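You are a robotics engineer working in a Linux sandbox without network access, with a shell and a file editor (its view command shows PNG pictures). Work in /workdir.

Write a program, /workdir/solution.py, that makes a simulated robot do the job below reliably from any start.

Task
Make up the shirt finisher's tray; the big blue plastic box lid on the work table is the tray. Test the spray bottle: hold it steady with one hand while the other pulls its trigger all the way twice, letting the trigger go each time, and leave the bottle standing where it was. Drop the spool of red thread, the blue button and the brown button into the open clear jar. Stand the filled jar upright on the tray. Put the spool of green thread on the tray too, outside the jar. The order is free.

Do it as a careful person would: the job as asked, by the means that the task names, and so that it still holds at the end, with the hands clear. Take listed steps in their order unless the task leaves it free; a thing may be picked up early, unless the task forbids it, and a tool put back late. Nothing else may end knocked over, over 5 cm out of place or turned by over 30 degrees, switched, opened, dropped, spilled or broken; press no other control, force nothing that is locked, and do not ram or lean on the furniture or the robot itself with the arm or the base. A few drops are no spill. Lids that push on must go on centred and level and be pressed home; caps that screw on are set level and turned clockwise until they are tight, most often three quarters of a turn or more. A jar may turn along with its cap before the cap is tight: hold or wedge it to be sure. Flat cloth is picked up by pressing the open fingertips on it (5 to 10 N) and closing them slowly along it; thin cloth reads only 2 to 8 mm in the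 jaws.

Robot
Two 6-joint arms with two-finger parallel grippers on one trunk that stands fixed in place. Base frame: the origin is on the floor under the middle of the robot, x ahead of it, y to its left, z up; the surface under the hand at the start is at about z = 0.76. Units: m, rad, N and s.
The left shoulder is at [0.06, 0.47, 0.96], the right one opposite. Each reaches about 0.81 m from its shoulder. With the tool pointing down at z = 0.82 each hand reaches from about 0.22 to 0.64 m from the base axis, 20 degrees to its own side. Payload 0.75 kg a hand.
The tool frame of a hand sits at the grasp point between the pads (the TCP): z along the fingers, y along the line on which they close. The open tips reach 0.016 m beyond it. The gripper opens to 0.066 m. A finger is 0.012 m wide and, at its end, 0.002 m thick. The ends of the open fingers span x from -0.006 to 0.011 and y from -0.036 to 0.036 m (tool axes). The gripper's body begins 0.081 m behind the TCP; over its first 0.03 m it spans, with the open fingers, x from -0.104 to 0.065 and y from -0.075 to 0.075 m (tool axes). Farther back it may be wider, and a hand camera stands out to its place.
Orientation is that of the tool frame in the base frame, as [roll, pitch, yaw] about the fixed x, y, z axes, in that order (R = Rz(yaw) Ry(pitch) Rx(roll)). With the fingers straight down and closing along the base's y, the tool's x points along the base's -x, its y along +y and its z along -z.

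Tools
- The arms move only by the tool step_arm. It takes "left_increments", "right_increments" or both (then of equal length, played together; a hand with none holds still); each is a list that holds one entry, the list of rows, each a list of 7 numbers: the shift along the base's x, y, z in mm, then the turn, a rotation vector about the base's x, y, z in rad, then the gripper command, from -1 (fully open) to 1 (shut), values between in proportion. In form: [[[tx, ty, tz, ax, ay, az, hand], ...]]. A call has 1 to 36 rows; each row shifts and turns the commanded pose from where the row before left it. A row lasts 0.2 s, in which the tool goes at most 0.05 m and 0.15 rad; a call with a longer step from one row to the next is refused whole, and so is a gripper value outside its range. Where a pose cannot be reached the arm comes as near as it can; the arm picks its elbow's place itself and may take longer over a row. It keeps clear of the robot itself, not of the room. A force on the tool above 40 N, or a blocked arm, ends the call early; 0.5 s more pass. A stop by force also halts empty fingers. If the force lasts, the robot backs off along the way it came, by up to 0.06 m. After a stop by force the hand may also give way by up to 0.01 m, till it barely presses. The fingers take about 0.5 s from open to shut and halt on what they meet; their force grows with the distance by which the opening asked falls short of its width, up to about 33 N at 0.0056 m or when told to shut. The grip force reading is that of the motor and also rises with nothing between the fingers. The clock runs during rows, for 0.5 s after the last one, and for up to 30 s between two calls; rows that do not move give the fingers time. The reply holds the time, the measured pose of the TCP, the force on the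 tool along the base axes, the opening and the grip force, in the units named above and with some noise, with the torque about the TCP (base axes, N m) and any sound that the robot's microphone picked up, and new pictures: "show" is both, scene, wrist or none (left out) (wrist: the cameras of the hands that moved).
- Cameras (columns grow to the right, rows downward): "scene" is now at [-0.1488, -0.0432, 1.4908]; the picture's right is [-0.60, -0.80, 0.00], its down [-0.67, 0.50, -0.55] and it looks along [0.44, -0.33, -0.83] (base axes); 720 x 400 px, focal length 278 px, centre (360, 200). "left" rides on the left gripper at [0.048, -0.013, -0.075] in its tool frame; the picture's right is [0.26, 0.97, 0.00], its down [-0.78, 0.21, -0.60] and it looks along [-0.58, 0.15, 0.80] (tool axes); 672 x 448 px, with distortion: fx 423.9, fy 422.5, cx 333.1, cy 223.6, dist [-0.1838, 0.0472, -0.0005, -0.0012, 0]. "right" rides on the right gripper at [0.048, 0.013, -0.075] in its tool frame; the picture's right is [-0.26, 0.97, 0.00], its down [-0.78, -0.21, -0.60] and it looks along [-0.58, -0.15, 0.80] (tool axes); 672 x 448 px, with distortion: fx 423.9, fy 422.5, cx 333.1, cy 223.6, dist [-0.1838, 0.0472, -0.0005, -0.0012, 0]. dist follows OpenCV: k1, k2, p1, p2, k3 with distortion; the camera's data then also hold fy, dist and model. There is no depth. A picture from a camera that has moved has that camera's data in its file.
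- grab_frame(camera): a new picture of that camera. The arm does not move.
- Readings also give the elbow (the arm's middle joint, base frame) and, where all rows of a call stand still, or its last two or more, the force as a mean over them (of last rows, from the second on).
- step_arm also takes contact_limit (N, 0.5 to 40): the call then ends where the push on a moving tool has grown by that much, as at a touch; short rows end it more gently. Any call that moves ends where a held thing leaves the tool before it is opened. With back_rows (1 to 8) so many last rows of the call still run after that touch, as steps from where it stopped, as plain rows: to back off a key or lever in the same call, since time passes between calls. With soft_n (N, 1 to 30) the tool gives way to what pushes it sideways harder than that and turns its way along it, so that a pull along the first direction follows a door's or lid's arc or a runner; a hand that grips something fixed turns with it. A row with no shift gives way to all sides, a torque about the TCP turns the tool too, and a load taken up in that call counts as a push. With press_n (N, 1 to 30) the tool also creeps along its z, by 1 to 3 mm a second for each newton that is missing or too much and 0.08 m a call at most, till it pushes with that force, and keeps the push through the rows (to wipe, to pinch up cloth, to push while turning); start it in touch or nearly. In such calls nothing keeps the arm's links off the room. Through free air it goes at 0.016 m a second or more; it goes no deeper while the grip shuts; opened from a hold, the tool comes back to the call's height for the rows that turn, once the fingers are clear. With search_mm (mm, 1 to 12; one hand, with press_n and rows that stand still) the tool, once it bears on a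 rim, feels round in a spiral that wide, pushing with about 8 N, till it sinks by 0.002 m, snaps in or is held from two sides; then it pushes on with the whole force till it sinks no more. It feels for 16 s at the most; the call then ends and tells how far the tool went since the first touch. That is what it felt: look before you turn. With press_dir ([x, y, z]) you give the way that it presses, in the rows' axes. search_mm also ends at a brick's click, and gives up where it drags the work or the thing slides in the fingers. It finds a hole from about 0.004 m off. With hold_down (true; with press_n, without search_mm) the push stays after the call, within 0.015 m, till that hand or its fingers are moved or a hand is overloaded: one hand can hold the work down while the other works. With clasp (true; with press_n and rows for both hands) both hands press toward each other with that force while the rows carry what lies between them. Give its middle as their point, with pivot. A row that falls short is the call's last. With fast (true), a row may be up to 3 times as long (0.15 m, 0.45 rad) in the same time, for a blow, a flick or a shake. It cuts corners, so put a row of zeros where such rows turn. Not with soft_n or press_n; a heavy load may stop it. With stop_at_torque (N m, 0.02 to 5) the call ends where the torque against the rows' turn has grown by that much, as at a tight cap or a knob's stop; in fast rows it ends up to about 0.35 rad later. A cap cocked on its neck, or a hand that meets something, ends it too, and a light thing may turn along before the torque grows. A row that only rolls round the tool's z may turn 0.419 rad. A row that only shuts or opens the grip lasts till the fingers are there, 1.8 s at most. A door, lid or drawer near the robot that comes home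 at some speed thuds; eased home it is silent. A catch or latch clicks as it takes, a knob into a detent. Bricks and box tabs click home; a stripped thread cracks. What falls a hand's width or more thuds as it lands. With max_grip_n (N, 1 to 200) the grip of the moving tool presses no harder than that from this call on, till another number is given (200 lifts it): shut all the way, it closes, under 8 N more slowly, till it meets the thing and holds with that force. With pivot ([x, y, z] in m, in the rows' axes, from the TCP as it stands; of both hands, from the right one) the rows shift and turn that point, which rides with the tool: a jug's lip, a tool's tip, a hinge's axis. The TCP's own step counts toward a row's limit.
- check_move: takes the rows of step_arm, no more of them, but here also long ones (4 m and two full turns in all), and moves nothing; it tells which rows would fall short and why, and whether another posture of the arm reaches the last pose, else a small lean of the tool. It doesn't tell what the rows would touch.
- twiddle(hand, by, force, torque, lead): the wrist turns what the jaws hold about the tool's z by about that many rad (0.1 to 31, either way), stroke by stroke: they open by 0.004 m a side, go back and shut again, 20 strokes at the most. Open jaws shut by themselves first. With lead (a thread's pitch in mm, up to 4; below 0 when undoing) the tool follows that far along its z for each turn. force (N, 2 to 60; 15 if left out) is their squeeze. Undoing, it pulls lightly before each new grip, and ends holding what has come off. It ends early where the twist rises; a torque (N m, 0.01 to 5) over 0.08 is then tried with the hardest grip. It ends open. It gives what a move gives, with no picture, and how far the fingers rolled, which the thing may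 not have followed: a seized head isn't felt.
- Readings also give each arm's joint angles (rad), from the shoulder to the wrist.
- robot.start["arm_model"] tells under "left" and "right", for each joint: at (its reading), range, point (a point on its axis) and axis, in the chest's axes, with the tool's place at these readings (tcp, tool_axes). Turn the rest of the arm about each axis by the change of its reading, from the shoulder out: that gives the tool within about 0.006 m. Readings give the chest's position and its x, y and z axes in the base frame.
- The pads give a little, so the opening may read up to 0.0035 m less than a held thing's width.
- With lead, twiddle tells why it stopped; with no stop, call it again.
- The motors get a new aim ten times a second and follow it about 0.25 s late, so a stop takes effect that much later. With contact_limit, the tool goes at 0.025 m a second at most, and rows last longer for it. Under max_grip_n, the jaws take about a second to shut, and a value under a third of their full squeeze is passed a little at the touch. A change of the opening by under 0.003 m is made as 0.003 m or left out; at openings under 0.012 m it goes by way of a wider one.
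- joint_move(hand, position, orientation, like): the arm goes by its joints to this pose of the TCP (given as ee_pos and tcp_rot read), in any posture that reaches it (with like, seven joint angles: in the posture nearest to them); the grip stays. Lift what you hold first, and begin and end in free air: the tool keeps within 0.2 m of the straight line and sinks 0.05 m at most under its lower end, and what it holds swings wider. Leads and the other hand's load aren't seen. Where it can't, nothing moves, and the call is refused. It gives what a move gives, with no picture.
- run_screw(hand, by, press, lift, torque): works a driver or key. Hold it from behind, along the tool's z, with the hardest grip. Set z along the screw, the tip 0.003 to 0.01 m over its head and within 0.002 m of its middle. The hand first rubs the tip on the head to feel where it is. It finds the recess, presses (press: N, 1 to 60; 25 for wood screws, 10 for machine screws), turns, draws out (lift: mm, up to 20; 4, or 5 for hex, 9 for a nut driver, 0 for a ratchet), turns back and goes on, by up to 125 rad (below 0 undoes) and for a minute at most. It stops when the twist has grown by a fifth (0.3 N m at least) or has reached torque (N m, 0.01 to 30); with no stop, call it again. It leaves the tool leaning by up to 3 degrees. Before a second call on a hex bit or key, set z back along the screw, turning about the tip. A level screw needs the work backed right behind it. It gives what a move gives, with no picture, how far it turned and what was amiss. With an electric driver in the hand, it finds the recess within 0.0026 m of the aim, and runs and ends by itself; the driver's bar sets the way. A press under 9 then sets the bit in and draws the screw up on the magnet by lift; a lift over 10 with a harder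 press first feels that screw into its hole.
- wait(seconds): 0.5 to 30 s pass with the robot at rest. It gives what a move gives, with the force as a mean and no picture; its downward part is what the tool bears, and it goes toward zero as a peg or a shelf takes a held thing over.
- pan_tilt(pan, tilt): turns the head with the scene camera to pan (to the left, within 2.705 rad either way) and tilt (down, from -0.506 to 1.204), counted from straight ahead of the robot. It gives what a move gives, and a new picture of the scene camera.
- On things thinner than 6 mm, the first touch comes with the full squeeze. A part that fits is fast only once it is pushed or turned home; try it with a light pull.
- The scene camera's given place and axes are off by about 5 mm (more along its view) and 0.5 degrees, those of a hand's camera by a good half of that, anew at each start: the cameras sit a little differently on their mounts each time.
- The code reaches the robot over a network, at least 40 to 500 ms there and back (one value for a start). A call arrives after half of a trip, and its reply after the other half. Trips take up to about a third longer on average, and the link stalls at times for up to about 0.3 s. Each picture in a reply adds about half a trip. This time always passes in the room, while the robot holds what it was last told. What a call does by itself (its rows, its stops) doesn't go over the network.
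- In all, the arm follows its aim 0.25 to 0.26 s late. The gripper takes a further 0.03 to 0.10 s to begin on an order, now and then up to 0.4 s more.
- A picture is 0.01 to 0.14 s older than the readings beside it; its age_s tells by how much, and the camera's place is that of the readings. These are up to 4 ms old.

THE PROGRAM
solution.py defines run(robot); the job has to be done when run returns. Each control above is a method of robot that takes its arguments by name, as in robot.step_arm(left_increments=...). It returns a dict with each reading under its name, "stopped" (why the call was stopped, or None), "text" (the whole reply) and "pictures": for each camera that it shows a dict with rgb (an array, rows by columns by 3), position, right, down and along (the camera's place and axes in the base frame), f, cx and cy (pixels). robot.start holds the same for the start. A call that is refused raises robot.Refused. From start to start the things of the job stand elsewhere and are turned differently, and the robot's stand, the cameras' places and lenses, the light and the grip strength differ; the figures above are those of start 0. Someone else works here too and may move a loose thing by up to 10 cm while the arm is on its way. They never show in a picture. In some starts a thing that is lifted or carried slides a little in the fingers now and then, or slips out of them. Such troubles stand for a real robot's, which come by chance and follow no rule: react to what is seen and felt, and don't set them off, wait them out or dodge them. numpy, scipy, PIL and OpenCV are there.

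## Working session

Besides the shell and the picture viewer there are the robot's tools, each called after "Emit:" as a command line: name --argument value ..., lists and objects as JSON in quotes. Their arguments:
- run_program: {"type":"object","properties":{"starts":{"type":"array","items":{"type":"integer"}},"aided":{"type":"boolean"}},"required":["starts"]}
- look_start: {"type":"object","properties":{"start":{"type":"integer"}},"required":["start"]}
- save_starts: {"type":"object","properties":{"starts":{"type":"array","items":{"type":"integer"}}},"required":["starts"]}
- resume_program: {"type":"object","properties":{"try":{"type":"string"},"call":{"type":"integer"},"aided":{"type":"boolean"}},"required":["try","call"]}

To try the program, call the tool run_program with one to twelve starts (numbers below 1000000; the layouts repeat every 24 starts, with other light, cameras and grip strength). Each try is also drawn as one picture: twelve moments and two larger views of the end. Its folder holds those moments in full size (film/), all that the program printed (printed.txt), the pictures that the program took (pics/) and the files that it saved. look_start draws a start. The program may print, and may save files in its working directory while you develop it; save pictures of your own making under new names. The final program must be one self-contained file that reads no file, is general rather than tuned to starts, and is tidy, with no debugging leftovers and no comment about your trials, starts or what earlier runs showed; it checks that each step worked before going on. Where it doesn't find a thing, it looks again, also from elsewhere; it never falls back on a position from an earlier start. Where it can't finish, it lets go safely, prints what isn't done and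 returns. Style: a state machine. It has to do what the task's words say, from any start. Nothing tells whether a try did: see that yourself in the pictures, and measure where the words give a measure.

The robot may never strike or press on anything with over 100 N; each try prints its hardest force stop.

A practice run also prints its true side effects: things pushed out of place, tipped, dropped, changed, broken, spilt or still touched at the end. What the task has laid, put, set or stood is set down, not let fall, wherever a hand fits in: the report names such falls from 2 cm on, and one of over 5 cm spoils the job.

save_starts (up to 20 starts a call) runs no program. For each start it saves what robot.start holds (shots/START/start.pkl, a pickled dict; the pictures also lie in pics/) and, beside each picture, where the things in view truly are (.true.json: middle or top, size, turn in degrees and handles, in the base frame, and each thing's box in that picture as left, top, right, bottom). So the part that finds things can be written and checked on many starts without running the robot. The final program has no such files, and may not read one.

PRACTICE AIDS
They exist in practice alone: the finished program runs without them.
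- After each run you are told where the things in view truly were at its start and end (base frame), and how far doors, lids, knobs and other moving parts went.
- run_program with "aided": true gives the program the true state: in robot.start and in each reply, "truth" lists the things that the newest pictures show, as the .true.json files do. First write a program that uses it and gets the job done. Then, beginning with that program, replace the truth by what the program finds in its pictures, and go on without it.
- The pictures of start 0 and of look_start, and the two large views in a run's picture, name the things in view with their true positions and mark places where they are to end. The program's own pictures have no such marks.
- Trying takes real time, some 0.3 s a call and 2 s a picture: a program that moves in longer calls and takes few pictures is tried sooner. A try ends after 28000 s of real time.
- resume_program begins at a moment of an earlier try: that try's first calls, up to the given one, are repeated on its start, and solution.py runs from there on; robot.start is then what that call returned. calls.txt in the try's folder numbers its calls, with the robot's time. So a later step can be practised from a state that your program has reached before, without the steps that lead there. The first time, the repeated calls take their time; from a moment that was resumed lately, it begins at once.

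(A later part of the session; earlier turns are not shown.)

```bash
cd /workdir && cat dev/p/4_things.py dev/p/5_plan.py
```

```text
# ---------------------------------------------------------------- the things and how they are found

TRAY_HALF, TRAY_CORNER, TRAY_TOP, TRAY_FLOOR = np.array([0.14, 0.18]), 0.05, 0.023, 0.019
SPOOL_HEIGHT, SPOOL_RADIUS, JAR_HEIGHT = 0.043, 0.014, 0.132
TRIGGER_PIVOT, TRIGGER_TRAVEL = np.array([0.035, 0.0, 0.233]), np.radians(20)


def lathe(*rings):
    """Corners of a round part, from (height, radius) pairs in mm."""
    circle = heading(np.linspace(0, 2 * np.pi, 32, endpoint=False))
    return 1e-3 * np.vstack([radius * circle + height * UP for height, radius in rings])


def slab(width, *corners):
    """Corners of a flat part, from its width and its (x, z) outline in mm."""
    return 1e-3 * np.array([[x, y, z] for x, z in corners for y in (-width / 2, width / 2)])


def spool(thread, flange, thickness):
    top = 1000 * SPOOL_HEIGHT
    return [(lathe((0, 14), (thickness, 14)), flange), (lathe((thickness, 12), (top - thickness, 12)), thread),
            (lathe((top - thickness, 14), (top, 14)), flange)]


def tray_slab():
    corners = lathe((1, 1000 * TRAY_CORNER), (1000 * TRAY_TOP, 1000 * TRAY_CORNER))
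    return corners + np.sign(corners + 1e-9) * np.r_[TRAY_HALF - TRAY_CORNER, 0]


# Convex parts of each thing, with their colours. The spray bottle's nozzle points along its x.
SHAPES = {
    "tray": [(tray_slab(), "blue")],
    "bottle": [(lathe((0, 32), (100, 34), (130, 34), (155, 30), (163, 28), (171, 22), (178, 17)), "clear"),
               (lathe((185, 18), (204, 18)), "navy"),
               (slab(23.5, (-30, 222), (-21, 243), (-7, 251.5), (46, 251.5), (46, 233), (10, 233)), "plain"),
               (slab(23.5, (-30, 222), (-23, 218), (12, 218), (18, 233)), "plain"),
               (lathe((46, 7.2), (59, 7.2))[:, ::-1] + 0.2415 * UP, "navy"),
               (slab(11, (31, 233), (41, 233), (42, 205), (36, 205)), "navy"),
               (slab(11, (36, 205), (42, 205), (50, 184), (46, 182)), "navy")],
    "jar": [(lathe((0, 31), (6, 35), (101, 35), (104, 24)), "clear"),
            (lathe((104, 22.5), (133, 24)), "clear"), (lathe((133, 23.5)), "clear")],
    "red spool": spool("red", "plain", 2),
    "green spool": spool("green", "wood", 6),
    "blue button": [(lathe((2, 11), (3.5, 11)), "blue")],
    "brown button": [(lathe((2, 11), (3.5, 11)), "brown")],
}
NAMES = list(SHAPES)
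SHAPES["sprayer"] = SHAPES["bottle"][1:]
# The colour that gives each thing away, its height and the width of its patch.
TELLTALES = {"tray": ("blue", 0.02, 0.28), "bottle": ("navy", 0.194, 0.034),
             "red spool": ("red", 0.018, 0.022), "green spool": ("green", 0.018, 0.022),
             "blue button": ("blue", 0.003, 0.02), "brown button": ("brown", 0.003, 0.02)}
# Edge strength and share of the right colour from which on a thing counts as seen.
LEAST_MATCH = {"tray": (0.8, 0.1), "bottle": (0.85, 0.2), "sprayer": (0.7, 0.3), "jar": (0.7, 0.0),
               "spool": (0.8, 0.1), "button": (1.0, 0.1)}


class Thing:
    """A thing of the job: place is the spot under its middle, on what it stands on."""

    def __init__(self, name, place, yaw=0.0, lying=False):
        self.name, self.place, self.yaw, self.lying = name, np.array(place, float), yaw, lying
        self.kind = name.split()[-1]
        self.reach = {"tray": 0.18, "bottle": 0.06, "jar": 0.035}.get(self.kind, 0.02)
        self.height = max(corners[:, 2].max() for corners, _ in SHAPES[name])
        self.match = self.edge = self.colour = self.shown = 0.0

    def moved(self, shift=(0, 0, 0), turn=0.0):
        return Thing(self.name, self.place + shift, self.yaw + turn, self.lying)

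    def parts(self):
        axes, origin = spin(2, self.yaw), self.place
        if self.lying:
            axes = axes @ spin(1, np.pi / 2)
            origin = origin + SPOOL_RADIUS * UP - SPOOL_HEIGHT / 2 * axes[:, 2]
        return [(origin + corners @ axes.T, colour) for corners, colour in SHAPES[self.name]]

    def blocks(self):
        def part(low, high, radius, half=(0, 0), ahead=0.0):
            return block(self.place + ahead * heading(self.yaw), self.place[2] + np.array([low, high]), half, radius, self.yaw)

        if self.kind == "tray":
            return [part(0, TRAY_TOP, TRAY_CORNER, TRAY_HALF - TRAY_CORNER)]
        if self.kind == "bottle":
            return [part(0, 0.13, 0.035), part(0.13, 0.168, 0.032), part(0.168, 0.22, 0.02),
                    part(0.216, 0.252, 0.011, (0.036, 0), 0.014), part(0.181, 0.22, 0.007, (0.003, 0), 0.041)]
        if self.kind == "jar":
            return [part(0, 0.103, 0.035), part(0.103, JAR_HEIGHT, 0.0235)]
        if self.kind == "button":
            return [part(0, 0.004, 0.011)]
        if self.lying:
            return [part(0, 2 * SPOOL_RADIUS, 0, (SPOOL_HEIGHT / 2, SPOOL_RADIUS))]
        return [part(0, SPOOL_HEIGHT, SPOOL_RADIUS)]


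def ramp(value, low, high):
    return np.clip((value - low) / (high - low), 0, 1)


def colour_map(view, colour):
    """How much each pixel has of this colour, from 0 to 1."""
    if colour not in view.maps:
        red, green, blue = np.moveaxis(np.log(cv2.GaussianBlur(view.rgb, (0, 0), 0.8).astype(np.float32) + 8), 2, 0)
        warm, yellow = red - green, green - blue
        view.maps[colour] = {
            "blue": lambda: ramp(-warm - yellow, 0.2, 0.55) * ramp(-warm, 0.03, 0.15),
            "navy": lambda: ramp(-yellow, 0.2, 0.45) * ramp(-warm / np.maximum(-yellow, 0.1), 0.5, 0.3),
            "red": lambda: ramp(warm, 0.35, 0.7) * ramp(yellow, 0.35, 0.15),
            "green": lambda: ramp(-warm, 0.03, 0.2) * ramp(yellow, 0.15, 0.4),
            "wood": lambda: ramp(warm, 0.05, 0.15) * ramp(yellow, 0.2, 0.35),
            "brown": lambda: ramp(warm, 0.12, 0.28) * ramp(yellow, 0.05, 0.15) * ramp(green, 5.1, 4.8),
        }[colour]()
    return view.maps[colour]


def slope_map(view, blur):
    """The products xx, xy and yy of the picture's slopes, averaged over the colours."""
    if blur not in view.maps:
        smooth = cv2.GaussianBlur(view.rgb.astype(np.float32), (0, 0), blur)
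        x, y = (cv2.Sobel(smooth, cv2.CV_32F, *order, scale=blur / 8) for order in ((1, 0), (0, 1)))
        view.maps[blur] = np.dstack([(x * x).mean(2), (x * y).mean(2), (y * y).mean(2)])
    return view.maps[blur]


def sample(image, pixels):
    pixels = pixels.astype(np.float32)
    return cv2.remap(image, pixels[..., 0], pixels[..., 1], cv2.INTER_LINEAR)


def outline(thing, view, others=(), spacing=4.0):
    """Spots on the edges that the view should show, the edges' outward normals and their parts' colours."""
    parts = [(corners, colour, True) for corners, colour in thing.parts()]
    parts += [(*part, False) for other in others for part in other.parts() if part[1] != "clear"]
    parts.sort(key=lambda part: np.linalg.norm(part[0].mean(0) - view.position))
    spots, normals, colours, covers = [np.zeros((0, 3))], [np.zeros((0, 2))], [], []
    for corners, colour, wanted in parts:
        if ((corners - view.position) @ view.axes[:, 2]).min() < 0.02:
            continue
        pixels = view.project(corners)
        hull = cv2.convexHull(pixels.astype(np.float32), returnPoints=False).ravel()
        sides = pixels[np.roll(hull, -1)] - pixels[hull]
        outward = unit(sides[:, ::-1] * [1, -1])
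        if wanted:
            lengths = np.linalg.norm(sides, axis=1)
            at = np.linspace(0, lengths.sum(), int(np.clip(lengths.sum() / spacing, 8, 120)), endpoint=False)
            side = np.searchsorted(np.cumsum(lengths), at, side="right")
            share = 1 - (np.cumsum(lengths)[side] - at) / lengths[side]
            edge = corners[hull[side]] + share[:, None] * (corners[np.roll(hull, -1)[side]] - corners[hull[side]])
            inner = view.project(edge) - 1.5 * outward[side]
            seen = np.ones(len(edge), bool)
            for cover_normals, cover_levels in covers:
                seen &= (inner @ cover_normals.T > cover_levels).any(1)
            spots.append(edge[seen])
            normals.append(outward[side][seen])
            colours += [colour] * seen.sum()
        if colour != "clear":
            covers.append((outward, (outward * pixels[hull]).sum(1)))
    return np.vstack(spots), np.vstack(normals), np.array(colours)


def agreement(thing, view, steps, others=(), blur=0.9, spacing=4.0):
    """For each step (x, y, z, turn) of the thing: how many of its edge spots are in sight, how strong the
    picture's edges are there, how many should and do have their part's colour, and which share is in sight."""
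    spots, normals, colours = outline(thing, view, others, spacing)
    sums = np.zeros((5, len(steps)))
    if not len(spots):
        return sums
    arms = spots - thing.place
    moved = spots + steps[:, None, :3] + steps[:, 3, None, None] * np.cross(UP, arms)
    pixels = view.project(moved)
    free = sample(view.free, pixels)
    xx, xy, yy = np.moveaxis(sample(slope_map(view, blur), pixels), 2, 0)
    across = xx * normals[:, 0] ** 2 + 2 * xy * normals[:, 0] * normals[:, 1] + yy * normals[:, 1] ** 2
    edge = np.sqrt(np.maximum(across, 0)) - np.sqrt(np.maximum(xx + yy - across, 0))
    sums[0], sums[1] = free.sum(1), (free * np.sign(edge) * np.log1p(np.abs(edge) / 1.5)).sum(1)
    sums[4] = free.mean(1)
    for colour in set(colours) - {"clear", "plain"}:
        some = colours == colour
        sums[2] += free[:, some].sum(1)
        sums[3] += (free[:, some] * sample(colour_map(view, colour), pixels[:, some] - 2.2 * normals[some])).sum(1)
    return sums


def align(thing, views, span, count, others=(), turn=0.0, blur=0.9, spacing=4.0, plane=LEVEL):
    """The thing at the best of count by count places within span (and of some turns within turn)."""
    offsets = np.linspace(-span, span, count)
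    a, b, turns = combinations(offsets, offsets, np.linspace(-turn, turn, 7) if turn else [0.0])
    steps = np.c_[np.c_[a, b] @ plane, turns]
    seen, edges, due, coloured, shown = sum(agreement(thing, view, steps, others, blur, spacing) for view in views)
    edge, colour = edges / (seen + 10), coloured / (due + 5)
    best = np.argmax(edge + colour)
    found = thing.moved(steps[best, :3], turns[best])
    found.edge, found.colour, found.shown = edge[best], colour[best], shown[best]
    found.match = (found.edge + found.colour) * min(found.shown, 1.0)
    return found


def refine(thing, views, span, others=(), plane=LEVEL):
    """The thing at its best place near the given one, in the plane of two directions."""
    pixel = min(np.linalg.norm(view.position - thing.place) for view in views) / FOCAL
    turning = thing.lying or thing.kind in ("bottle", "tray")
    while span > 0.4 * pixel:
        step = max(min(span / 4, 3 * pixel), span / 12)
        turn = 1.5 * span / thing.reach if turning else 0.0
        thing = align(thing, views, span, 2 * int(np.ceil(span / step)) + 1, others, turn,
                      blur=2.0 if step > 1.5 * pixel else 0.9, plane=plane)
        span = min(span / 2.5, 1.3 * step)
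    return thing


def colour_peaks(name, views, low, high, count):
    """The places between low and high where the views best agree on a patch of the thing's colour."""
    colour, height, width = TELLTALES[name]
    cell = min(0.01, width / 8)
    x, y = (np.arange(a - width, b + width, cell) for a, b in zip(low, high))
    grid = np.column_stack(combinations(x, y, TABLE + height)).reshape(len(x), len(y), 3)
    total, seen = np.zeros((2, len(x), len(y)), np.float32)
    for view in views:
        pixels = view.project(grid)
        free = sample(view.free, pixels)
        total += free * sample(colour_map(view, colour), pixels)
        seen += free
    if name == "tray":
        score = cv2.blur((total - 0.35 * seen) / (seen + 0.2), (2 * TRAY_HALF[::-1] / cell).astype(int).tolist())
    else:
        share = total / (seen + 0.5)
        score = cv2.GaussianBlur(share, (0, 0), 0.3 * width / cell) - cv2.GaussianBlur(share, (0, 0), width / cell)
    inside = ((grid[..., :2] >= low) & (grid[..., :2] <= high)).all(-1)
    peaks = (score == cv2.dilate(score, np.ones((7, 7)))) & (score > 0.03) & inside
    return [np.r_[spot[:2], TABLE] for spot in grid[peaks][np.argsort(-score[peaks])[:count]]]


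def tray_overhang(tray, place):
    """How far a place lies outside of the tray's edge (inside: below zero)."""
    return float(distances(np.r_[place[:2], TABLE], [np.r_[tray.blocks()[0][:2], -1, 2, tray.blocks()[0][4:]]]))


def convincing(thing):
    edge, colour = LEAST_MATCH[thing.kind]
    return thing.edge >= edge and thing.colour >= colour


def in_sight(thing, view, others=()):
    """The share of the thing's edges that the view shows."""
    return agreement(thing, view, np.zeros((1, 4)), others)[0, 0] / max(len(outline(thing, view)[0]), 1)


def search(name, views, low, high, known):
    """The thing's likeliest pose between low and high, or None. known holds the other things."""
    others = [thing for thing in known.values() if thing.name not in (name, "tray")]
    if name == "jar":
        places = np.column_stack(combinations(*(np.arange(a + 0.02, b + 0.02, 0.04) for a, b in zip(low, high)), TABLE))
        span, count = 0.02, 11
    elif name == "tray":
        places, span, count = colour_peaks(name, views, low, high, 2), 0.04, 13
    else:
        places, span, count = colour_peaks(name, views, low, high, 3), 0.01, 7
    poses = {"bottle": [(yaw, False) for yaw in np.arange(16) * np.pi / 8],
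             "tray": [(yaw, False) for yaw in np.arange(-4, 4) * np.pi / 8],
             "spool": [(0.0, False)] + [(yaw, True) for yaw in np.arange(8) * np.pi / 8]}
    guesses = []
    for place in places:
        if name != "tray" and "tray" in known and tray_overhang(known["tray"], place) < -0.01:
            place = place + TRAY_FLOOR * UP
        near = [view for view in views if np.abs(view.project(place + 0.05 * UP) - CENTRE).max() < 450]
        for yaw, lying in poses.get(name.split()[-1], [(0.0, False)]) if near else []:
            guesses.append(align(Thing(name, place, yaw, lying), near, span, count, turn=0.17 * (name in poses),
                                 blur=2.0, spacing=8.0))
    if name != "bottle" and "bottle" in known:
        guesses = [guess for guess in guesses
                   if np.linalg.norm((guess.place - known["bottle"].place)[:2]) > 0.025 + guess.reach]
    guesses.sort(key=lambda guess: -guess.match)
    found = [refine(guess, views, span / 2, others) for guess in guesses[:4]]
    least_shown = {"jar": 1.3, "tray": 0.6}.get(name, 0.9)
    found = [thing for thing in found if convincing(thing) and thing.shown > least_shown]
    return max(found, key=lambda thing: thing.match, default=None)


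def landmarks(things, views):
    """The tops of the buttons and standing spools: their heights and where each view shows them."""
    marks = []
    for thing in things:
        if thing.kind in ("button", "spool") and not thing.lying:
            others = [other for other in things if other is not thing and other.name != "tray"]
            top = (SPOOL_HEIGHT if thing.kind == "spool" else 0.003) * UP
            seen = [(view, refine(thing, [view], 0.004, others)) for view in views if in_sight(thing, view, others) > 0.85]
            sightings = [(view, view.project(found.place + top)) for view, found in seen if convincing(found)]
            if len(sightings) > 2:
                marks.append((thing.place[2] + top[2], sightings))
    return marks


# ---------------------------------------------------------------- planning moves

MARGIN = 0.025                          # kept between the arms and everything else on their way
JOINT_WEIGHTS = np.array([1, 1, 0.8, 0.35, 0.4, 0.25])
PARKED = {side: np.array([-0.1 * mirror, -0.55, 1.85, 0, 1.55, 0]) for side, mirror in MIRROR.items()}
WORK_LOW, WORK_HIGH = np.array([0.21, -0.62]), np.array([0.72, 0.16])     # where things are looked for


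class Planner:
    """Moves the arms round what is known to stand on the table."""

    def __init__(self, robot):
        self.arms = [Arm(robot, "right"), Arm(robot, "left")]
        self.arms[0].partner, self.arms[1].partner = self.arms[::-1]
        self.things = {}
        self.random = np.random.default_rng(0)

    def obstacles(self):
        """Blocks by name. Until the things are known, the whole table counts as taken."""
        blocks = {"table": [block((0, 0), (0, TABLE), (2, 2))],
                  "robot": [block((-0.2, 0), (0, 0.835), (0.378, 0.7)), block((-0.25, 0), (0, 1.6), (0.3, 0.2))]
                  + [block(shoulder, (0, 1.02), corner=0.075) for shoulder in SHOULDER.values()]}
        if not all(name in self.things for name in ("bottle", "jar", "tray")):
            blocks["unknown"] = [block((1.2, 0), (0, 1.015), (1, 2))]
            return blocks
        edge = max(thing.place[1] + thing.reach for thing in self.things.values()) + 0.05
        blocks["laundry"] = [block((1.2, edge + 1), (0, 0.83), (1, 1)), block((1.2, edge + 1.22), (0, 0.94), (1, 1))]
        carried = [arm.carried for arm in self.arms]
        blocks.update({name: thing.blocks() for name, thing in self.things.items() if thing not in carried})
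        return blocks

    def clearance(self, arm, q, gap=None, load=None, touching=(), partner=None):
        """Least distance of the arm from all obstacles; its fingers and load may meet those in touching."""
        gap, load = arm.gap if gap is None else gap, arm.load if load is None else load
        blocks = self.obstacles()
        other = arm_spheres(arm.partner.side, *(partner or (arm.partner.q, arm.partner.gap)))
        centres, radii = arm_spheres(arm.side, np.reshape(q, (-1, 6)), gap, load)
        near = np.linalg.norm(np.clip(other[0], centres.min((0, 1)), centres.max((0, 1))) - other[0], axis=1) < 0.16
        blocks["partner"] = [block(c, (c[2], c[2]), skin=r) for c, r in zip(other[0][near], other[1][near])]
        front = len(load) + 2 * len(FINGER)
        everything = sum(blocks.values(), [])
        untouched = sum((some for name, some in blocks.items() if name not in touching), [])
        least = [np.minimum((distances(part[:, :front], untouched) - radii[:front]).min(1),
                            (distances(part[:, front:], everything) - radii[front:]).min(1))
                 for part in np.array_split(centres, 1 + len(centres) // 300)]
        return np.concatenate(least).reshape(np.shape(q)[:-1])

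    def find_route(self, arm, ends, tolls, joints, weights, samples, touching=()):
        """A route from the first of the ends to one of the others, by way of sampled states, and that goal's
        number. joints turns states into joint angles."""
        end_room = self.clearance(arm, joints(ends), touching=touching) - 0.002

        def roomy(states):
            q = joints(states)
            good = reachable(q)
            needed = np.minimum(MARGIN, (end_room + 0.04 * cdist(states * weights, ends * weights)).min(1))
            if good.any():
                good[good] = self.clearance(arm, q[good], touching=touching) >= needed[good]
            return good

        def passable(a, b):
            states = between(a, b, 2 + np.linalg.norm((b - a) * weights) / 0.025)
            return np.abs(np.diff(joints(states), axis=0)).max() < 0.3 and roomy(states).all()

        for states in itertools.chain([ends[:0]], samples):
            nodes = np.vstack([ends, states[roomy(states)][:450]])
            route = shortest_route(nodes, tolls, weights, passable)
            if route:
                return nodes[route], route[-1] - 1
        raise Failure(f"no free route for the {arm.side} arm")

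    def travel(self, arm, goal):
        """Takes the arm through free air to these joint angles."""
        def samples():
            for count, spread in ((200, 0.3), (900, 0.5), (900, 0.9)):
                along = arm.q + self.random.uniform(-0.3, 1.3, (count, 1)).clip(0, 1) * (goal - arm.q)
                scatter = (self.random.normal(size=(count, 6)) - [0, 1, 0, 0, 0, 0]) * self.random.uniform(0, spread, (count, 1))
                states = np.clip(along + scatter, JOINT_LOW, JOINT_HIGH)
                yield states[np.abs(states[:, 4]) > STRAIGHT_WRIST]

        arm.relax()
        route, _ = self.find_route(arm, np.array([arm.q, goal]), [0.0], lambda q: q, JOINT_WEIGHTS, samples())
        for q in route[1:]:
            arm.swing(q)

    def carry(self, arm, tcps, axes, tolls, tilt):
        """Takes what the arm holds, as low as possible, to above one of these poses, and returns its number.
        Only a spool may lean on the way."""
        def joints(states):
            return arm.solve(states[:, :3], pointing(states[:, 3], states[:, 4]))

        def samples():
            for rise, lean in ((0, 0), (0, 0.7), (0.04, 0.7), (0.1, 0.7), (0.16, 0.7), (0.24, 0.7)):
                spread = [0.13, 0.13, 0, 0.9, lean * (arm.carried.kind == "spool")]
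                some = ends[self.random.integers(1, len(ends), 2500)]
                along = ends[0] + self.random.uniform(-0.2, 1.2, (2500, 1)).clip(0, 1) * (some - ends[0])
                scatter = self.random.normal(size=(2500, 5)) * self.random.uniform(0, 1, (2500, 1)) * spread
                up = np.array([0, 0, rise, 0, 0])
                yield np.vstack([ends + share * up for share in (0.3, 0.6, 1) if rise] + [along + scatter + up])

        arm.relax()
        position, now = forward(arm.side, arm.target)
        start = np.r_[position, np.arctan2(-now[0, 1], now[1, 1]), tilt]
        goals = np.tile(start, (len(tcps), 1))
        goals[:, :2] = tcps[:, :2]
        goals[:, 3] += rotation_vector(axes @ now.T)[:, 2]
        usable = np.flatnonzero(reachable(joints(goals)))
        if not len(usable):
            raise Failure("there is no place to set it down")
        ends = np.vstack([start, goals[usable]])
        route, goal = self.find_route(arm, ends, tolls[usable], joints, np.array([2, 2, 4, 0.2, 0.4]), samples(),
                                      ("table",) if arm.carried.kind == "bottle" else ("table", "tray"))
        for a, b in zip(route, route[1:]):
            count = 2 + max(np.linalg.norm(b[:3] - a[:3]) / 0.014, np.linalg.norm(b[3:] - a[3:]) / 0.06)
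            arm.follow(joints(a + eased(count)[:, None] * (b - a)))
        return usable[goal]

    def park(self, arm):
        if np.abs(arm.q - PARKED[arm.side]).max() > 0.1:
            self.travel(arm, PARKED[arm.side])

    @staticmethod
    def effort(arm, q):
        """How far the arm is from these postures."""
        return np.linalg.norm(np.nan_to_num(q - arm.q) * JOINT_WEIGHTS, axis=-1)

    def rate(self, arm, tcp, axes, offsets, bend, gap, touching, partner=None):
        """For tool poses that each come with a chain of offsets: the joint angles, and how well they serve."""
        q = inverse(arm.side, np.array([tcp + offset for offset in offsets]), axes, bend)
        good = reachable(q).all(0) & (np.abs(np.diff(np.nan_to_num(q), axis=0)).max((0, 2)) < 0.7)
        merit = np.full(len(good), -np.inf)
        if good.any():
            some = q[:, good]
            partner = partner or (PARKED[arm.partner.side], FULL_GAP)
            room = self.clearance(arm, some, gap, NO_LOAD, touching, partner).min(0)
            strain = (3 * np.maximum(0.6 - np.abs(some[..., 4]), 0) + 3 * np.maximum(0.9 - some[..., 2], 0)
                      + 2 * np.maximum(np.abs(some[..., [3, 5]]) - 2.4, 0).sum(-1) + 0.1 * np.abs(some[..., 3])).max(0)
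            merit[good] = np.where(room > 0.004, 14 * np.sqrt(np.clip(room, 0, 0.022)) - strain, -np.inf)
        return q, merit

    def vantages(self, arm, spot, distance, slant, partner=None, count=1500):
        """Free postures from which the camera sees the spot above the fingers."""
        lean, side, yaw = self.random.uniform([slant[0], -np.pi, -np.pi], [slant[1], np.pi, np.pi], (count, 3)).T
        sight = arm.mount[1] @ rays(CENTRE - [0, 125])
        upright = Rotation.align_vectors([-UP], [sight])[0].as_matrix()
        axes = spin(2, side) @ spin(1, lean) @ spin(2, yaw) @ upright
        cameras = spot - self.random.uniform(*distance, (count, 1)) * (axes @ sight)
        q = inverse(arm.side, cameras - axes @ arm.mount[0], axes, 1)
        q = q[reachable(q) & (np.abs(q[:, 3]) < 1.4) & (q[:, 4] > 0.45)]
        return q[self.clearance(arm, q, partner=partner) > MARGIN + 0.005] if len(q) else q

    def survey(self, arm, spots, earlier=()):
        """One picture of each spot, in postures that differ as much as possible."""
        self.park(arm.partner)
        chosen = []
        taken = [view.reading for view in earlier if view.arm is arm] or [arm.q]
        weights = np.array([2, 2, 2, 1, 1.5, 0.5])
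        for spot in spots:
            q = self.vantages(arm, np.r_[spot, TABLE + 0.04], (0.32, 0.46), (0.3, 0.7))
            if len(q):
                chosen.append(q[cdist(q * weights, np.array(taken + chosen) * weights).min(1).argmax()])
        views = []
        while chosen:
            self.travel(arm, chosen.pop(self.effort(arm, np.array(chosen)).argmin()))
            views.append(arm.photograph())
        return views

    def look(self, things, earlier, distance=(0.3, 0.45), slant=(0.2, 0.7)):
        """A picture that shows as many of the things as possible, from elsewhere than the earlier ones."""
        marks = np.array([[thing.place, thing.place + thing.height * UP] for thing in things])
        middle = marks.mean((0, 1))
        tall = [thing for thing in self.things.values() if thing.kind in ("bottle", "jar")]
        best = -np.inf, None, None
        for arm in self.arms:
            partner = PARKED[arm.partner.side], FULL_GAP
            q = np.vstack([self.vantages(arm, spot, distance, slant, partner, 700)
                           for spot in (middle, marks[0].mean(0))])
            if not len(q):
                continue
            tcp, axes = forward(arm.side, q)
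            cameras = tcp + axes @ arm.mount[0]
            pixels = project(marks.reshape(1, -1, 3), cameras[:, None], axes @ arm.mount[1])
            window = cv2.erode(hand_window(arm.frame, arm.mount, arm.gap, NO_LOAD), np.ones((45, 45)), borderValue=0)
            shown = sample(window, pixels).reshape(len(q), -1, 2).min(2)
            merit = np.zeros(len(q))
            for k, thing in enumerate(things):
                screens = sum((other.blocks() for other in tall if other.name != thing.name), [block((0, 0), (0, 0))])
                line = marks[k].mean(0) + np.linspace(0, 1, 20)[:, None] * (cameras[:, None] - marks[k].mean(0))
                merit += shown[:, k] * np.where(distances(line, screens).min(1) > 0.012, 1, 0.4)
            merit -= 0.35 * (self.effort(arm, q) + self.effort(arm.partner, partner[0]))
            if earlier:
                merit += 5 * np.minimum(cdist(cameras, [view.position for view in earlier]).min(1), 0.15)
            if merit.max() > best[0]:
                best = merit.max(), arm, q[merit.argmax()]
        _, arm, q = best
        if arm is None:
            raise Failure("no place to look from")
        self.park(arm.partner)
        self.travel(arm, q)
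        return arm.photograph()
```

```bash
cd /workdir && sed -n 1,290p dev/p/6_job.py
```

```text
# ---------------------------------------------------------------- the job

FILLING = ("blue button", "brown button", "red spool")
GUARD = 22.0                            # an unexpected touch of this force ends a move near things
RETREAT = 0.07
CARRY_HEIGHT = 0.05
YAWS = np.arange(-12, 12) * np.pi / 12
TRIGGER_SPOT, TRIGGER_STROKE = np.array([0.047, 0.0, 0.192]), 0.015

# How high a thing is gripped, how far the fingertips go past that, the opening on the way in, the force,
# the openings of a good grip, and the distances at which the hand stops to look on its way in.
Grip = collections.namedtuple("Grip", "height depth opening force widths stops")
GRIPS = {"button": Grip(0.0, 0.0, 0.040, 12, (0.016, 0.025), (0.07, 0.028)),
         "spool": Grip(0.030, 0.011, 0.052, 15, (0.019, 0.031), (0.07, 0.028)),
         "jar": Grip(0.119, 0.010, FULL_GAP, 28, (0.039, 0.051), (0.07, 0.028)),
         "bottle": Grip(0.161, 0.014, FULL_GAP, 24, (0.049, 0.063), (0.14, 0.09, 0.04))}


class Hold:
    """A way for an arm to hold a thing, with the fingers leaning by tilt toward yaw. point is the spot
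    of the tool that meets the thing's axis, height above its foot."""

    def __init__(self, thing, arm, tilt):
        self.thing, self.arm, self.tilt, self.grip = thing, arm, tilt, GRIPS[thing.kind]
        self.height, depth = (SPOOL_RADIUS, 0.009) if thing.lying else self.grip[:2]
        self.point = TIP - [0, 0, depth]
        if thing.kind == "button":
            share = 0.6 * np.clip(tilt / 0.5, -1, 1)
            self.point = TIP + [share * TIP_HALF_WIDTH, 0, 0]
            self.height = TIP_HALF_WIDTH * abs(np.sin(tilt)) * (1 - abs(share))
        self.yaw = self.standoff = self.lifted = None

    def tcp(self, foot, axes):
        return foot + self.height * UP - axes @ self.point

    def firm(self):
        return self.grip.widths[0] < self.arm.gap < self.grip.widths[1]

    def in_hand(self):
        """The thing where the hand has it, if that is level."""
        position, axes = self.arm.pose
        turn = rotation_vector(axes @ pointing(self.yaw, self.tilt).T)[2]
        return self.thing.moved(position + axes @ self.point - self.height * UP - self.thing.place, turn)


class Job(Planner):
    """The state machine. Each state does one step and returns the state that follows."""

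    def __init__(self, robot):
        super().__init__(robot)
        self.in_jar, self.set_on_tray, self.pulls = set(), set(), 0
        self.bottle_home = None             # where the bottle belongs, while it stands elsewhere
        self.step, self.hold, self.spots, self.returning = None, None, None, False
        self.setbacks = collections.Counter()

    def run(self):
        state = self.explore
        while state:
            try:
                state = state()
            except Failure as failure:
                print(f"{self.step or 'looking'}: {failure}")
                self.setbacks[self.step] += 1
                state = self.recover if sum(self.setbacks.values()) < 40 else self.give_up

    # ------------------------------------------------------------ knowing where the things are

    def others(self, name):
        carried = [arm.carried for arm in self.arms]
        return [thing for thing in self.things.values() if thing.name not in (name, "tray") and thing not in carried]

    def confirm(self, name, view, span=0.007):
        """Updates a thing's place from a picture. Tells whether it is there; None if the picture leaves that open."""
        thing, others = self.things[name], self.others(name)
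        share = in_sight(thing, view, others)
        if share < 0.3:
            return None
        found = refine(thing, [view], span, others)
        trace("confirm", self, name, view, share, found)
        if convincing(found) or found.edge > 1.15:
            if share > 0.45:
                self.things[name] = found
            return True
        return False if share > 0.45 and found.edge < 0.6 else None

    def watch(self, view, names):
        """Fails if the picture shows that one of these things has left its place."""
        for name in names:
            if self.confirm(name, view, 0.009) is False:
                raise Failure(f"the {name} is no longer where it was")

    def seek(self, name, views, low=WORK_LOW, high=WORK_HIGH):
        found = search(name, views, np.maximum(low, WORK_LOW), np.minimum(high, WORK_HIGH), self.things)
        if found:
            self.things[name] = found
        trace("seek", self, name, found)
        return found is not None

    def review(self, names):
        """Looks until each of these things has been seen, where it was or anywhere else on the table."""
        wanted, views = [name for name in names if name in self.things], []
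        while wanted and len(views) < 5:
            views.append(self.look([self.things[name] for name in wanted], views))
            for name in list(wanted):
                place = self.things[name].place[:2]
                seen = self.confirm(name, views[-1])
                if seen or len(views) > 1 and self.seek(name, views, place - 0.15, place + 0.15):
                    wanted.remove(name)
        wanted += [name for name in names if name not in self.things]
        if wanted:
            views += self.survey(self.arms[0], [(x, y) for x in (0.3, 0.52) for y in (-0.48, -0.25, -0.02)], views)
            for name in wanted:
                if not self.seek(name, views):
                    self.things.pop(name, None)

    def on_tray(self, name):
        return (name in self.set_on_tray and name in self.things and "tray" in self.things
                and tray_overhang(self.things["tray"], self.things[name].place) < -0.008 - self.things[name].reach)

    def open_steps(self):
        steps = [name for name in FILLING if name not in self.in_jar]
        steps += [name for name in ("jar", "green spool") if not self.on_tray(name)]
        return steps + ["spray test"] * (self.pulls < 2) + ["bottle"] * (self.bottle_home is not None)

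    # ------------------------------------------------------------ choosing grasps

    def over_jar(self, hold):
        """Poses that hold a thing in the jar's mouth: joint angles at the hover, TCPs, axes and merits."""
        if hold.thing.kind == "button":
            tilts, height = (-0.6, -0.3, 0, 0.3, 0.6), 0.008
        elif hold.thing.lying:
            tilts, height = [hold.tilt - np.copysign(np.pi / 2, hold.tilt)], 0.015
        else:
            tilts, height = [hold.tilt], hold.height - 0.01
        yaw, tilt, bend = combinations(YAWS, tilts, [1, -1])
        axes = pointing(yaw, tilt)
        tcp = self.things["jar"].place + (JAR_HEIGHT + height) * UP - axes @ hold.point
        q, merit = self.rate(hold.arm, tcp, axes, [0.04 * UP, 0 * UP], bend, hold.grip.opening, ("jar", hold.thing.name))
        return q[0], tcp, axes, merit - 0.3 * np.abs(tilt) - 2 * np.maximum(np.abs(tilt) - 0.9, 0)

    def over_spots(self, hold, bend, spots, yaws=YAWS):
        """Poses that stand a thing on one of the spots: joint angles above it, TCPs, axes and merits."""
        which, yaw = combinations(np.arange(len(spots)), yaws)
        axes = pointing(yaw, hold.tilt)
        tcp = hold.tcp(spots[which], axes)
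        offsets = [0.03 * UP, 0 * UP, -0.5 * RETREAT * axes[..., 2], -RETREAT * axes[..., 2]]
        q, merit = self.rate(hold.arm, tcp, axes, offsets, bend, hold.grip.opening, ("table", "tray", hold.thing.name))
        return q[0], tcp, axes, merit + self.appeal(hold, spots)[which]

    def appeal(self, hold, spots):
        """Near spots are better, and on the tray those toward its middle; the jar leaves the arm's own side free."""
        merit = -2 * np.linalg.norm(spots - hold.thing.place, axis=1)
        if spots[0, 2] > TABLE:
            merit -= 20 * np.maximum(np.linalg.norm(spots - self.things["tray"].place, axis=1) - 0.12, 0)
        return merit + 5 * MIRROR[hold.arm.side] * spots[:, 1] * (hold.thing.kind == "jar")

    def free_spots(self, spots, thing):
        blocks = sum((other.blocks() for other in self.others(thing.name)), [])
        return spots[distances(spots + 0.003 * UP, blocks) > thing.reach + 0.045]

    def tray_spots(self, thing):
        """Free places on the tray's floor, between its ribs."""
        tray = self.things["tray"]
        x, y = TRAY_HALF - thing.reach - [0.04, 0.018]
        lanes = [lane for lane in (-0.14, -0.087, -0.029, 0.029, 0.087, 0.14) if abs(lane) < y]
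        local = np.column_stack(combinations(np.linspace(-x, x, 4), lanes, TRAY_FLOOR))
        return self.free_spots(tray.place + local @ spin(2, tray.yaw).T, thing)

    def grasps(self, thing, tilts, yaws):
        """For each arm, bend of its wrist and tilt: a Hold, the bend, and for all yaws the merits and the
        joint angles at the standoff and at the thing."""
        for arm, bend, tilt in itertools.product(self.arms, (1, -1), tilts):
            hold, axes = Hold(thing, arm, tilt), pointing(yaws, tilt)
            offsets = [-share * hold.grip.stops[0] * axes[..., 2] for share in (1, 0.6, 0.3, 0)] + [0.035 * UP]
            q, merit = self.rate(arm, hold.tcp(thing.place, axes), axes, offsets, bend, hold.grip.opening,
                                 ("table", "tray", thing.name) if thing.place[2] > TABLE else ("table", thing.name))
            if np.isfinite(merit).any():
                yield hold, bend, merit - 0.15 * self.effort(arm, q[0]), q[0], q[3]

    def best_hold(self, thing, spots):
        """The grasp that serves best for taking the thing to one of the spots, or into the jar; or None."""
        if spots is not None and not len(spots):
            return None
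        tilts = np.radians([70, 80, -70, -80] if thing.kind == "bottle" else np.arange(-56, 57, 8))
        yaws = thing.yaw + np.array([0, np.pi]) if thing.lying else YAWS
        best, best_merit = None, -np.inf
        for hold, bend, merit, standoffs, _ in self.grasps(thing, tilts, yaws):
            merit -= 0.25 * (hold.arm.side == "left") + {"button": 1.3, "bottle": 0.0}.get(thing.kind, 0.7) * abs(hold.tilt)
            if spots is None:
                merit += self.over_jar(hold)[-1].max()
            elif thing.kind == "bottle":
                merit += self.over_spots(hold, bend, spots, yaws)[-1].reshape(len(spots), -1).max(0)
            else:
                merit += self.over_spots(hold, bend, spots)[-1].max()
            merit += 0.15 * self.setbacks[self.step] * self.random.normal(size=len(merit))     # to vary what has failed
            k = merit.argmax()
            if merit[k] > best_merit:
                best, best_merit = hold, merit[k]
                hold.yaw, hold.standoff = yaws[k], standoffs[k]
        trace("hold", self, best, best_merit)
        return best

    def trigger_push(self, arm, partner):
        """The best way for the arm's shut fingertips to push the trigger: its merit and the joint angles at its standoff."""
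        bottle = self.things["bottle"]
        swerve, tilt, roll, bend = combinations(np.radians(np.arange(-40, 41, 10)), np.radians([55, 65, 75, 85]),
                                                [-np.pi / 2, np.pi / 2], [1, -1])
        axes = pointing(bottle.yaw + np.pi + swerve, tilt) @ spin(2, roll)
        ahead = heading(bottle.yaw)
        tcp = bottle.place + spin(2, bottle.yaw) @ TRIGGER_SPOT - axes @ TIP
        offsets = [0.012 * ahead - 0.05 * axes[..., 2], 0.012 * ahead, -(TRIGGER_STROKE + 0.004) * ahead]
        q, merit = self.rate(arm, tcp, axes, offsets, bend, 0.0, ("bottle",), partner)
        merit = merit - 1.5 * np.abs(swerve) - np.abs(tilt - np.pi / 2)
        return merit.max(), q[0, merit.argmax()]

    def spray_hold(self):
        """The best grasp of the bottle's side that leaves the trigger to the other hand, or None."""
        bottle = self.things["bottle"]
        turns = np.radians([sign * angle for sign in (-1, 1) for angle in (60, 75, 90, 105, 120)])
        tilts = np.radians([65, 75, 85, -65, -75, -85])
        options = []
        for hold, _, merit, standoffs, postures in self.grasps(bottle, tilts, bottle.yaw + turns):
            merit -= 1.5 * np.abs(np.abs(turns) - np.pi / 2) + np.abs(abs(hold.tilt) - np.pi / 2)
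            k = merit.argmax()
            hold.yaw, hold.standoff = bottle.yaw + turns[k], standoffs[k]
            options.append((merit[k] + self.trigger_push(hold.arm.partner, (postures[k], FULL_GAP))[0], hold))
        merit, hold = max(options, key=lambda option: option[0], default=(-np.inf, None))
        trace("hold", self, hold, merit)
        return hold if merit > -np.inf else None

    def plan(self, step):
        """The grasp for a step, or None, and the spots on which the thing may then be set down."""
        if step == "spray test":
            return self.spray_hold(), None
        if step not in self.things:
            return None, None
        thing = self.things[step]
        spots = None if step in FILLING else self.bottle_home[None] if step == "bottle" else self.tray_spots(thing)
        return self.best_hold(thing, spots), spots

    def plan_room(self, step):
        """The same for moving the bottle to the nearest places on the table at which the step can be done."""
        bottle, blocks, serving = self.things["bottle"], self.obstacles(), []
        shifts = np.column_stack(combinations(np.arange(-0.12, 0.09, 0.04), np.arange(-0.2, 0.21, 0.04), 0.0))
        spots = self.free_spots(bottle.place + shifts[np.argsort(np.linalg.norm(shifts, axis=1))], bottle)
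        spots = spots[(distances(spots + 0.01 * UP, blocks["tray"] + blocks["laundry"]) > 0.048) & (spots[:, 0] > 0.27)]
        for spot in spots:
            self.things["bottle"] = Thing("bottle", spot, bottle.yaw)
            if len(serving) < 4 and self.plan(step)[0]:
                serving.append(spot)
        self.things["bottle"] = bottle
        return self.best_hold(bottle, np.array(serving)), np.array(serving)

    # ------------------------------------------------------------ handling things

    def guarded(self, arm, position, axes=None):
        if arm.slide(position, axes, 0.005, contact_limit=GUARD):
            raise Failure(f"the {arm.side} hand touched something on its way")

    def grasp(self, hold):
        """Goes to the thing, stopping to look at it on the way, and shuts the fingers on it."""
        arm, name, stops = hold.arm, hold.thing.name, hold.grip.stops
        axes = pointing(hold.yaw, hold.tilt)
        hover = 0.006 * UP * (hold.thing.kind == "button")
        self.park(arm.partner)
        arm.open(hold.grip.opening)
        self.travel(arm, hold.standoff)
        for distance, nearer in zip(stops, stops[1:] + (0.0,)):
            view = arm.photograph()
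            seen = self.confirm(name, view, 0.009 if distance == stops[0] else 0.005)
            if seen is False or seen is None and distance == stops[0]:
                raise Failure("it is no longer where it was")
            self.watch(view, {"jar", "bottle"} - {name})
            hold.thing = self.things[name]
            tcp = hold.tcp(hold.thing.place, axes) + hover
            if np.linalg.norm(np.cross(tcp - arm.pose[0], axes[:, 2])) > 0.005:
                arm.slide(tcp - distance * axes[:, 2], axes)
            self.guarded(arm, tcp - nearer * axes[:, 2], axes)
            arm.settle(0.002)
        if hover.any():
            arm.touch_down()
        trace("at", self, arm, tcp - hover)
        arm.shut(hold.grip.force)
        trace("shut", self, arm, tcp - hover)
        if not hold.firm():
            raise Failure(f"the fingers did not get hold of it (opening {arm.gap:.3f} m)")

    def check_hold(self, hold, view=None):
        """Makes sure by feel, and by a picture if one is given, that the thing still sits in the fingers as it should."""
```

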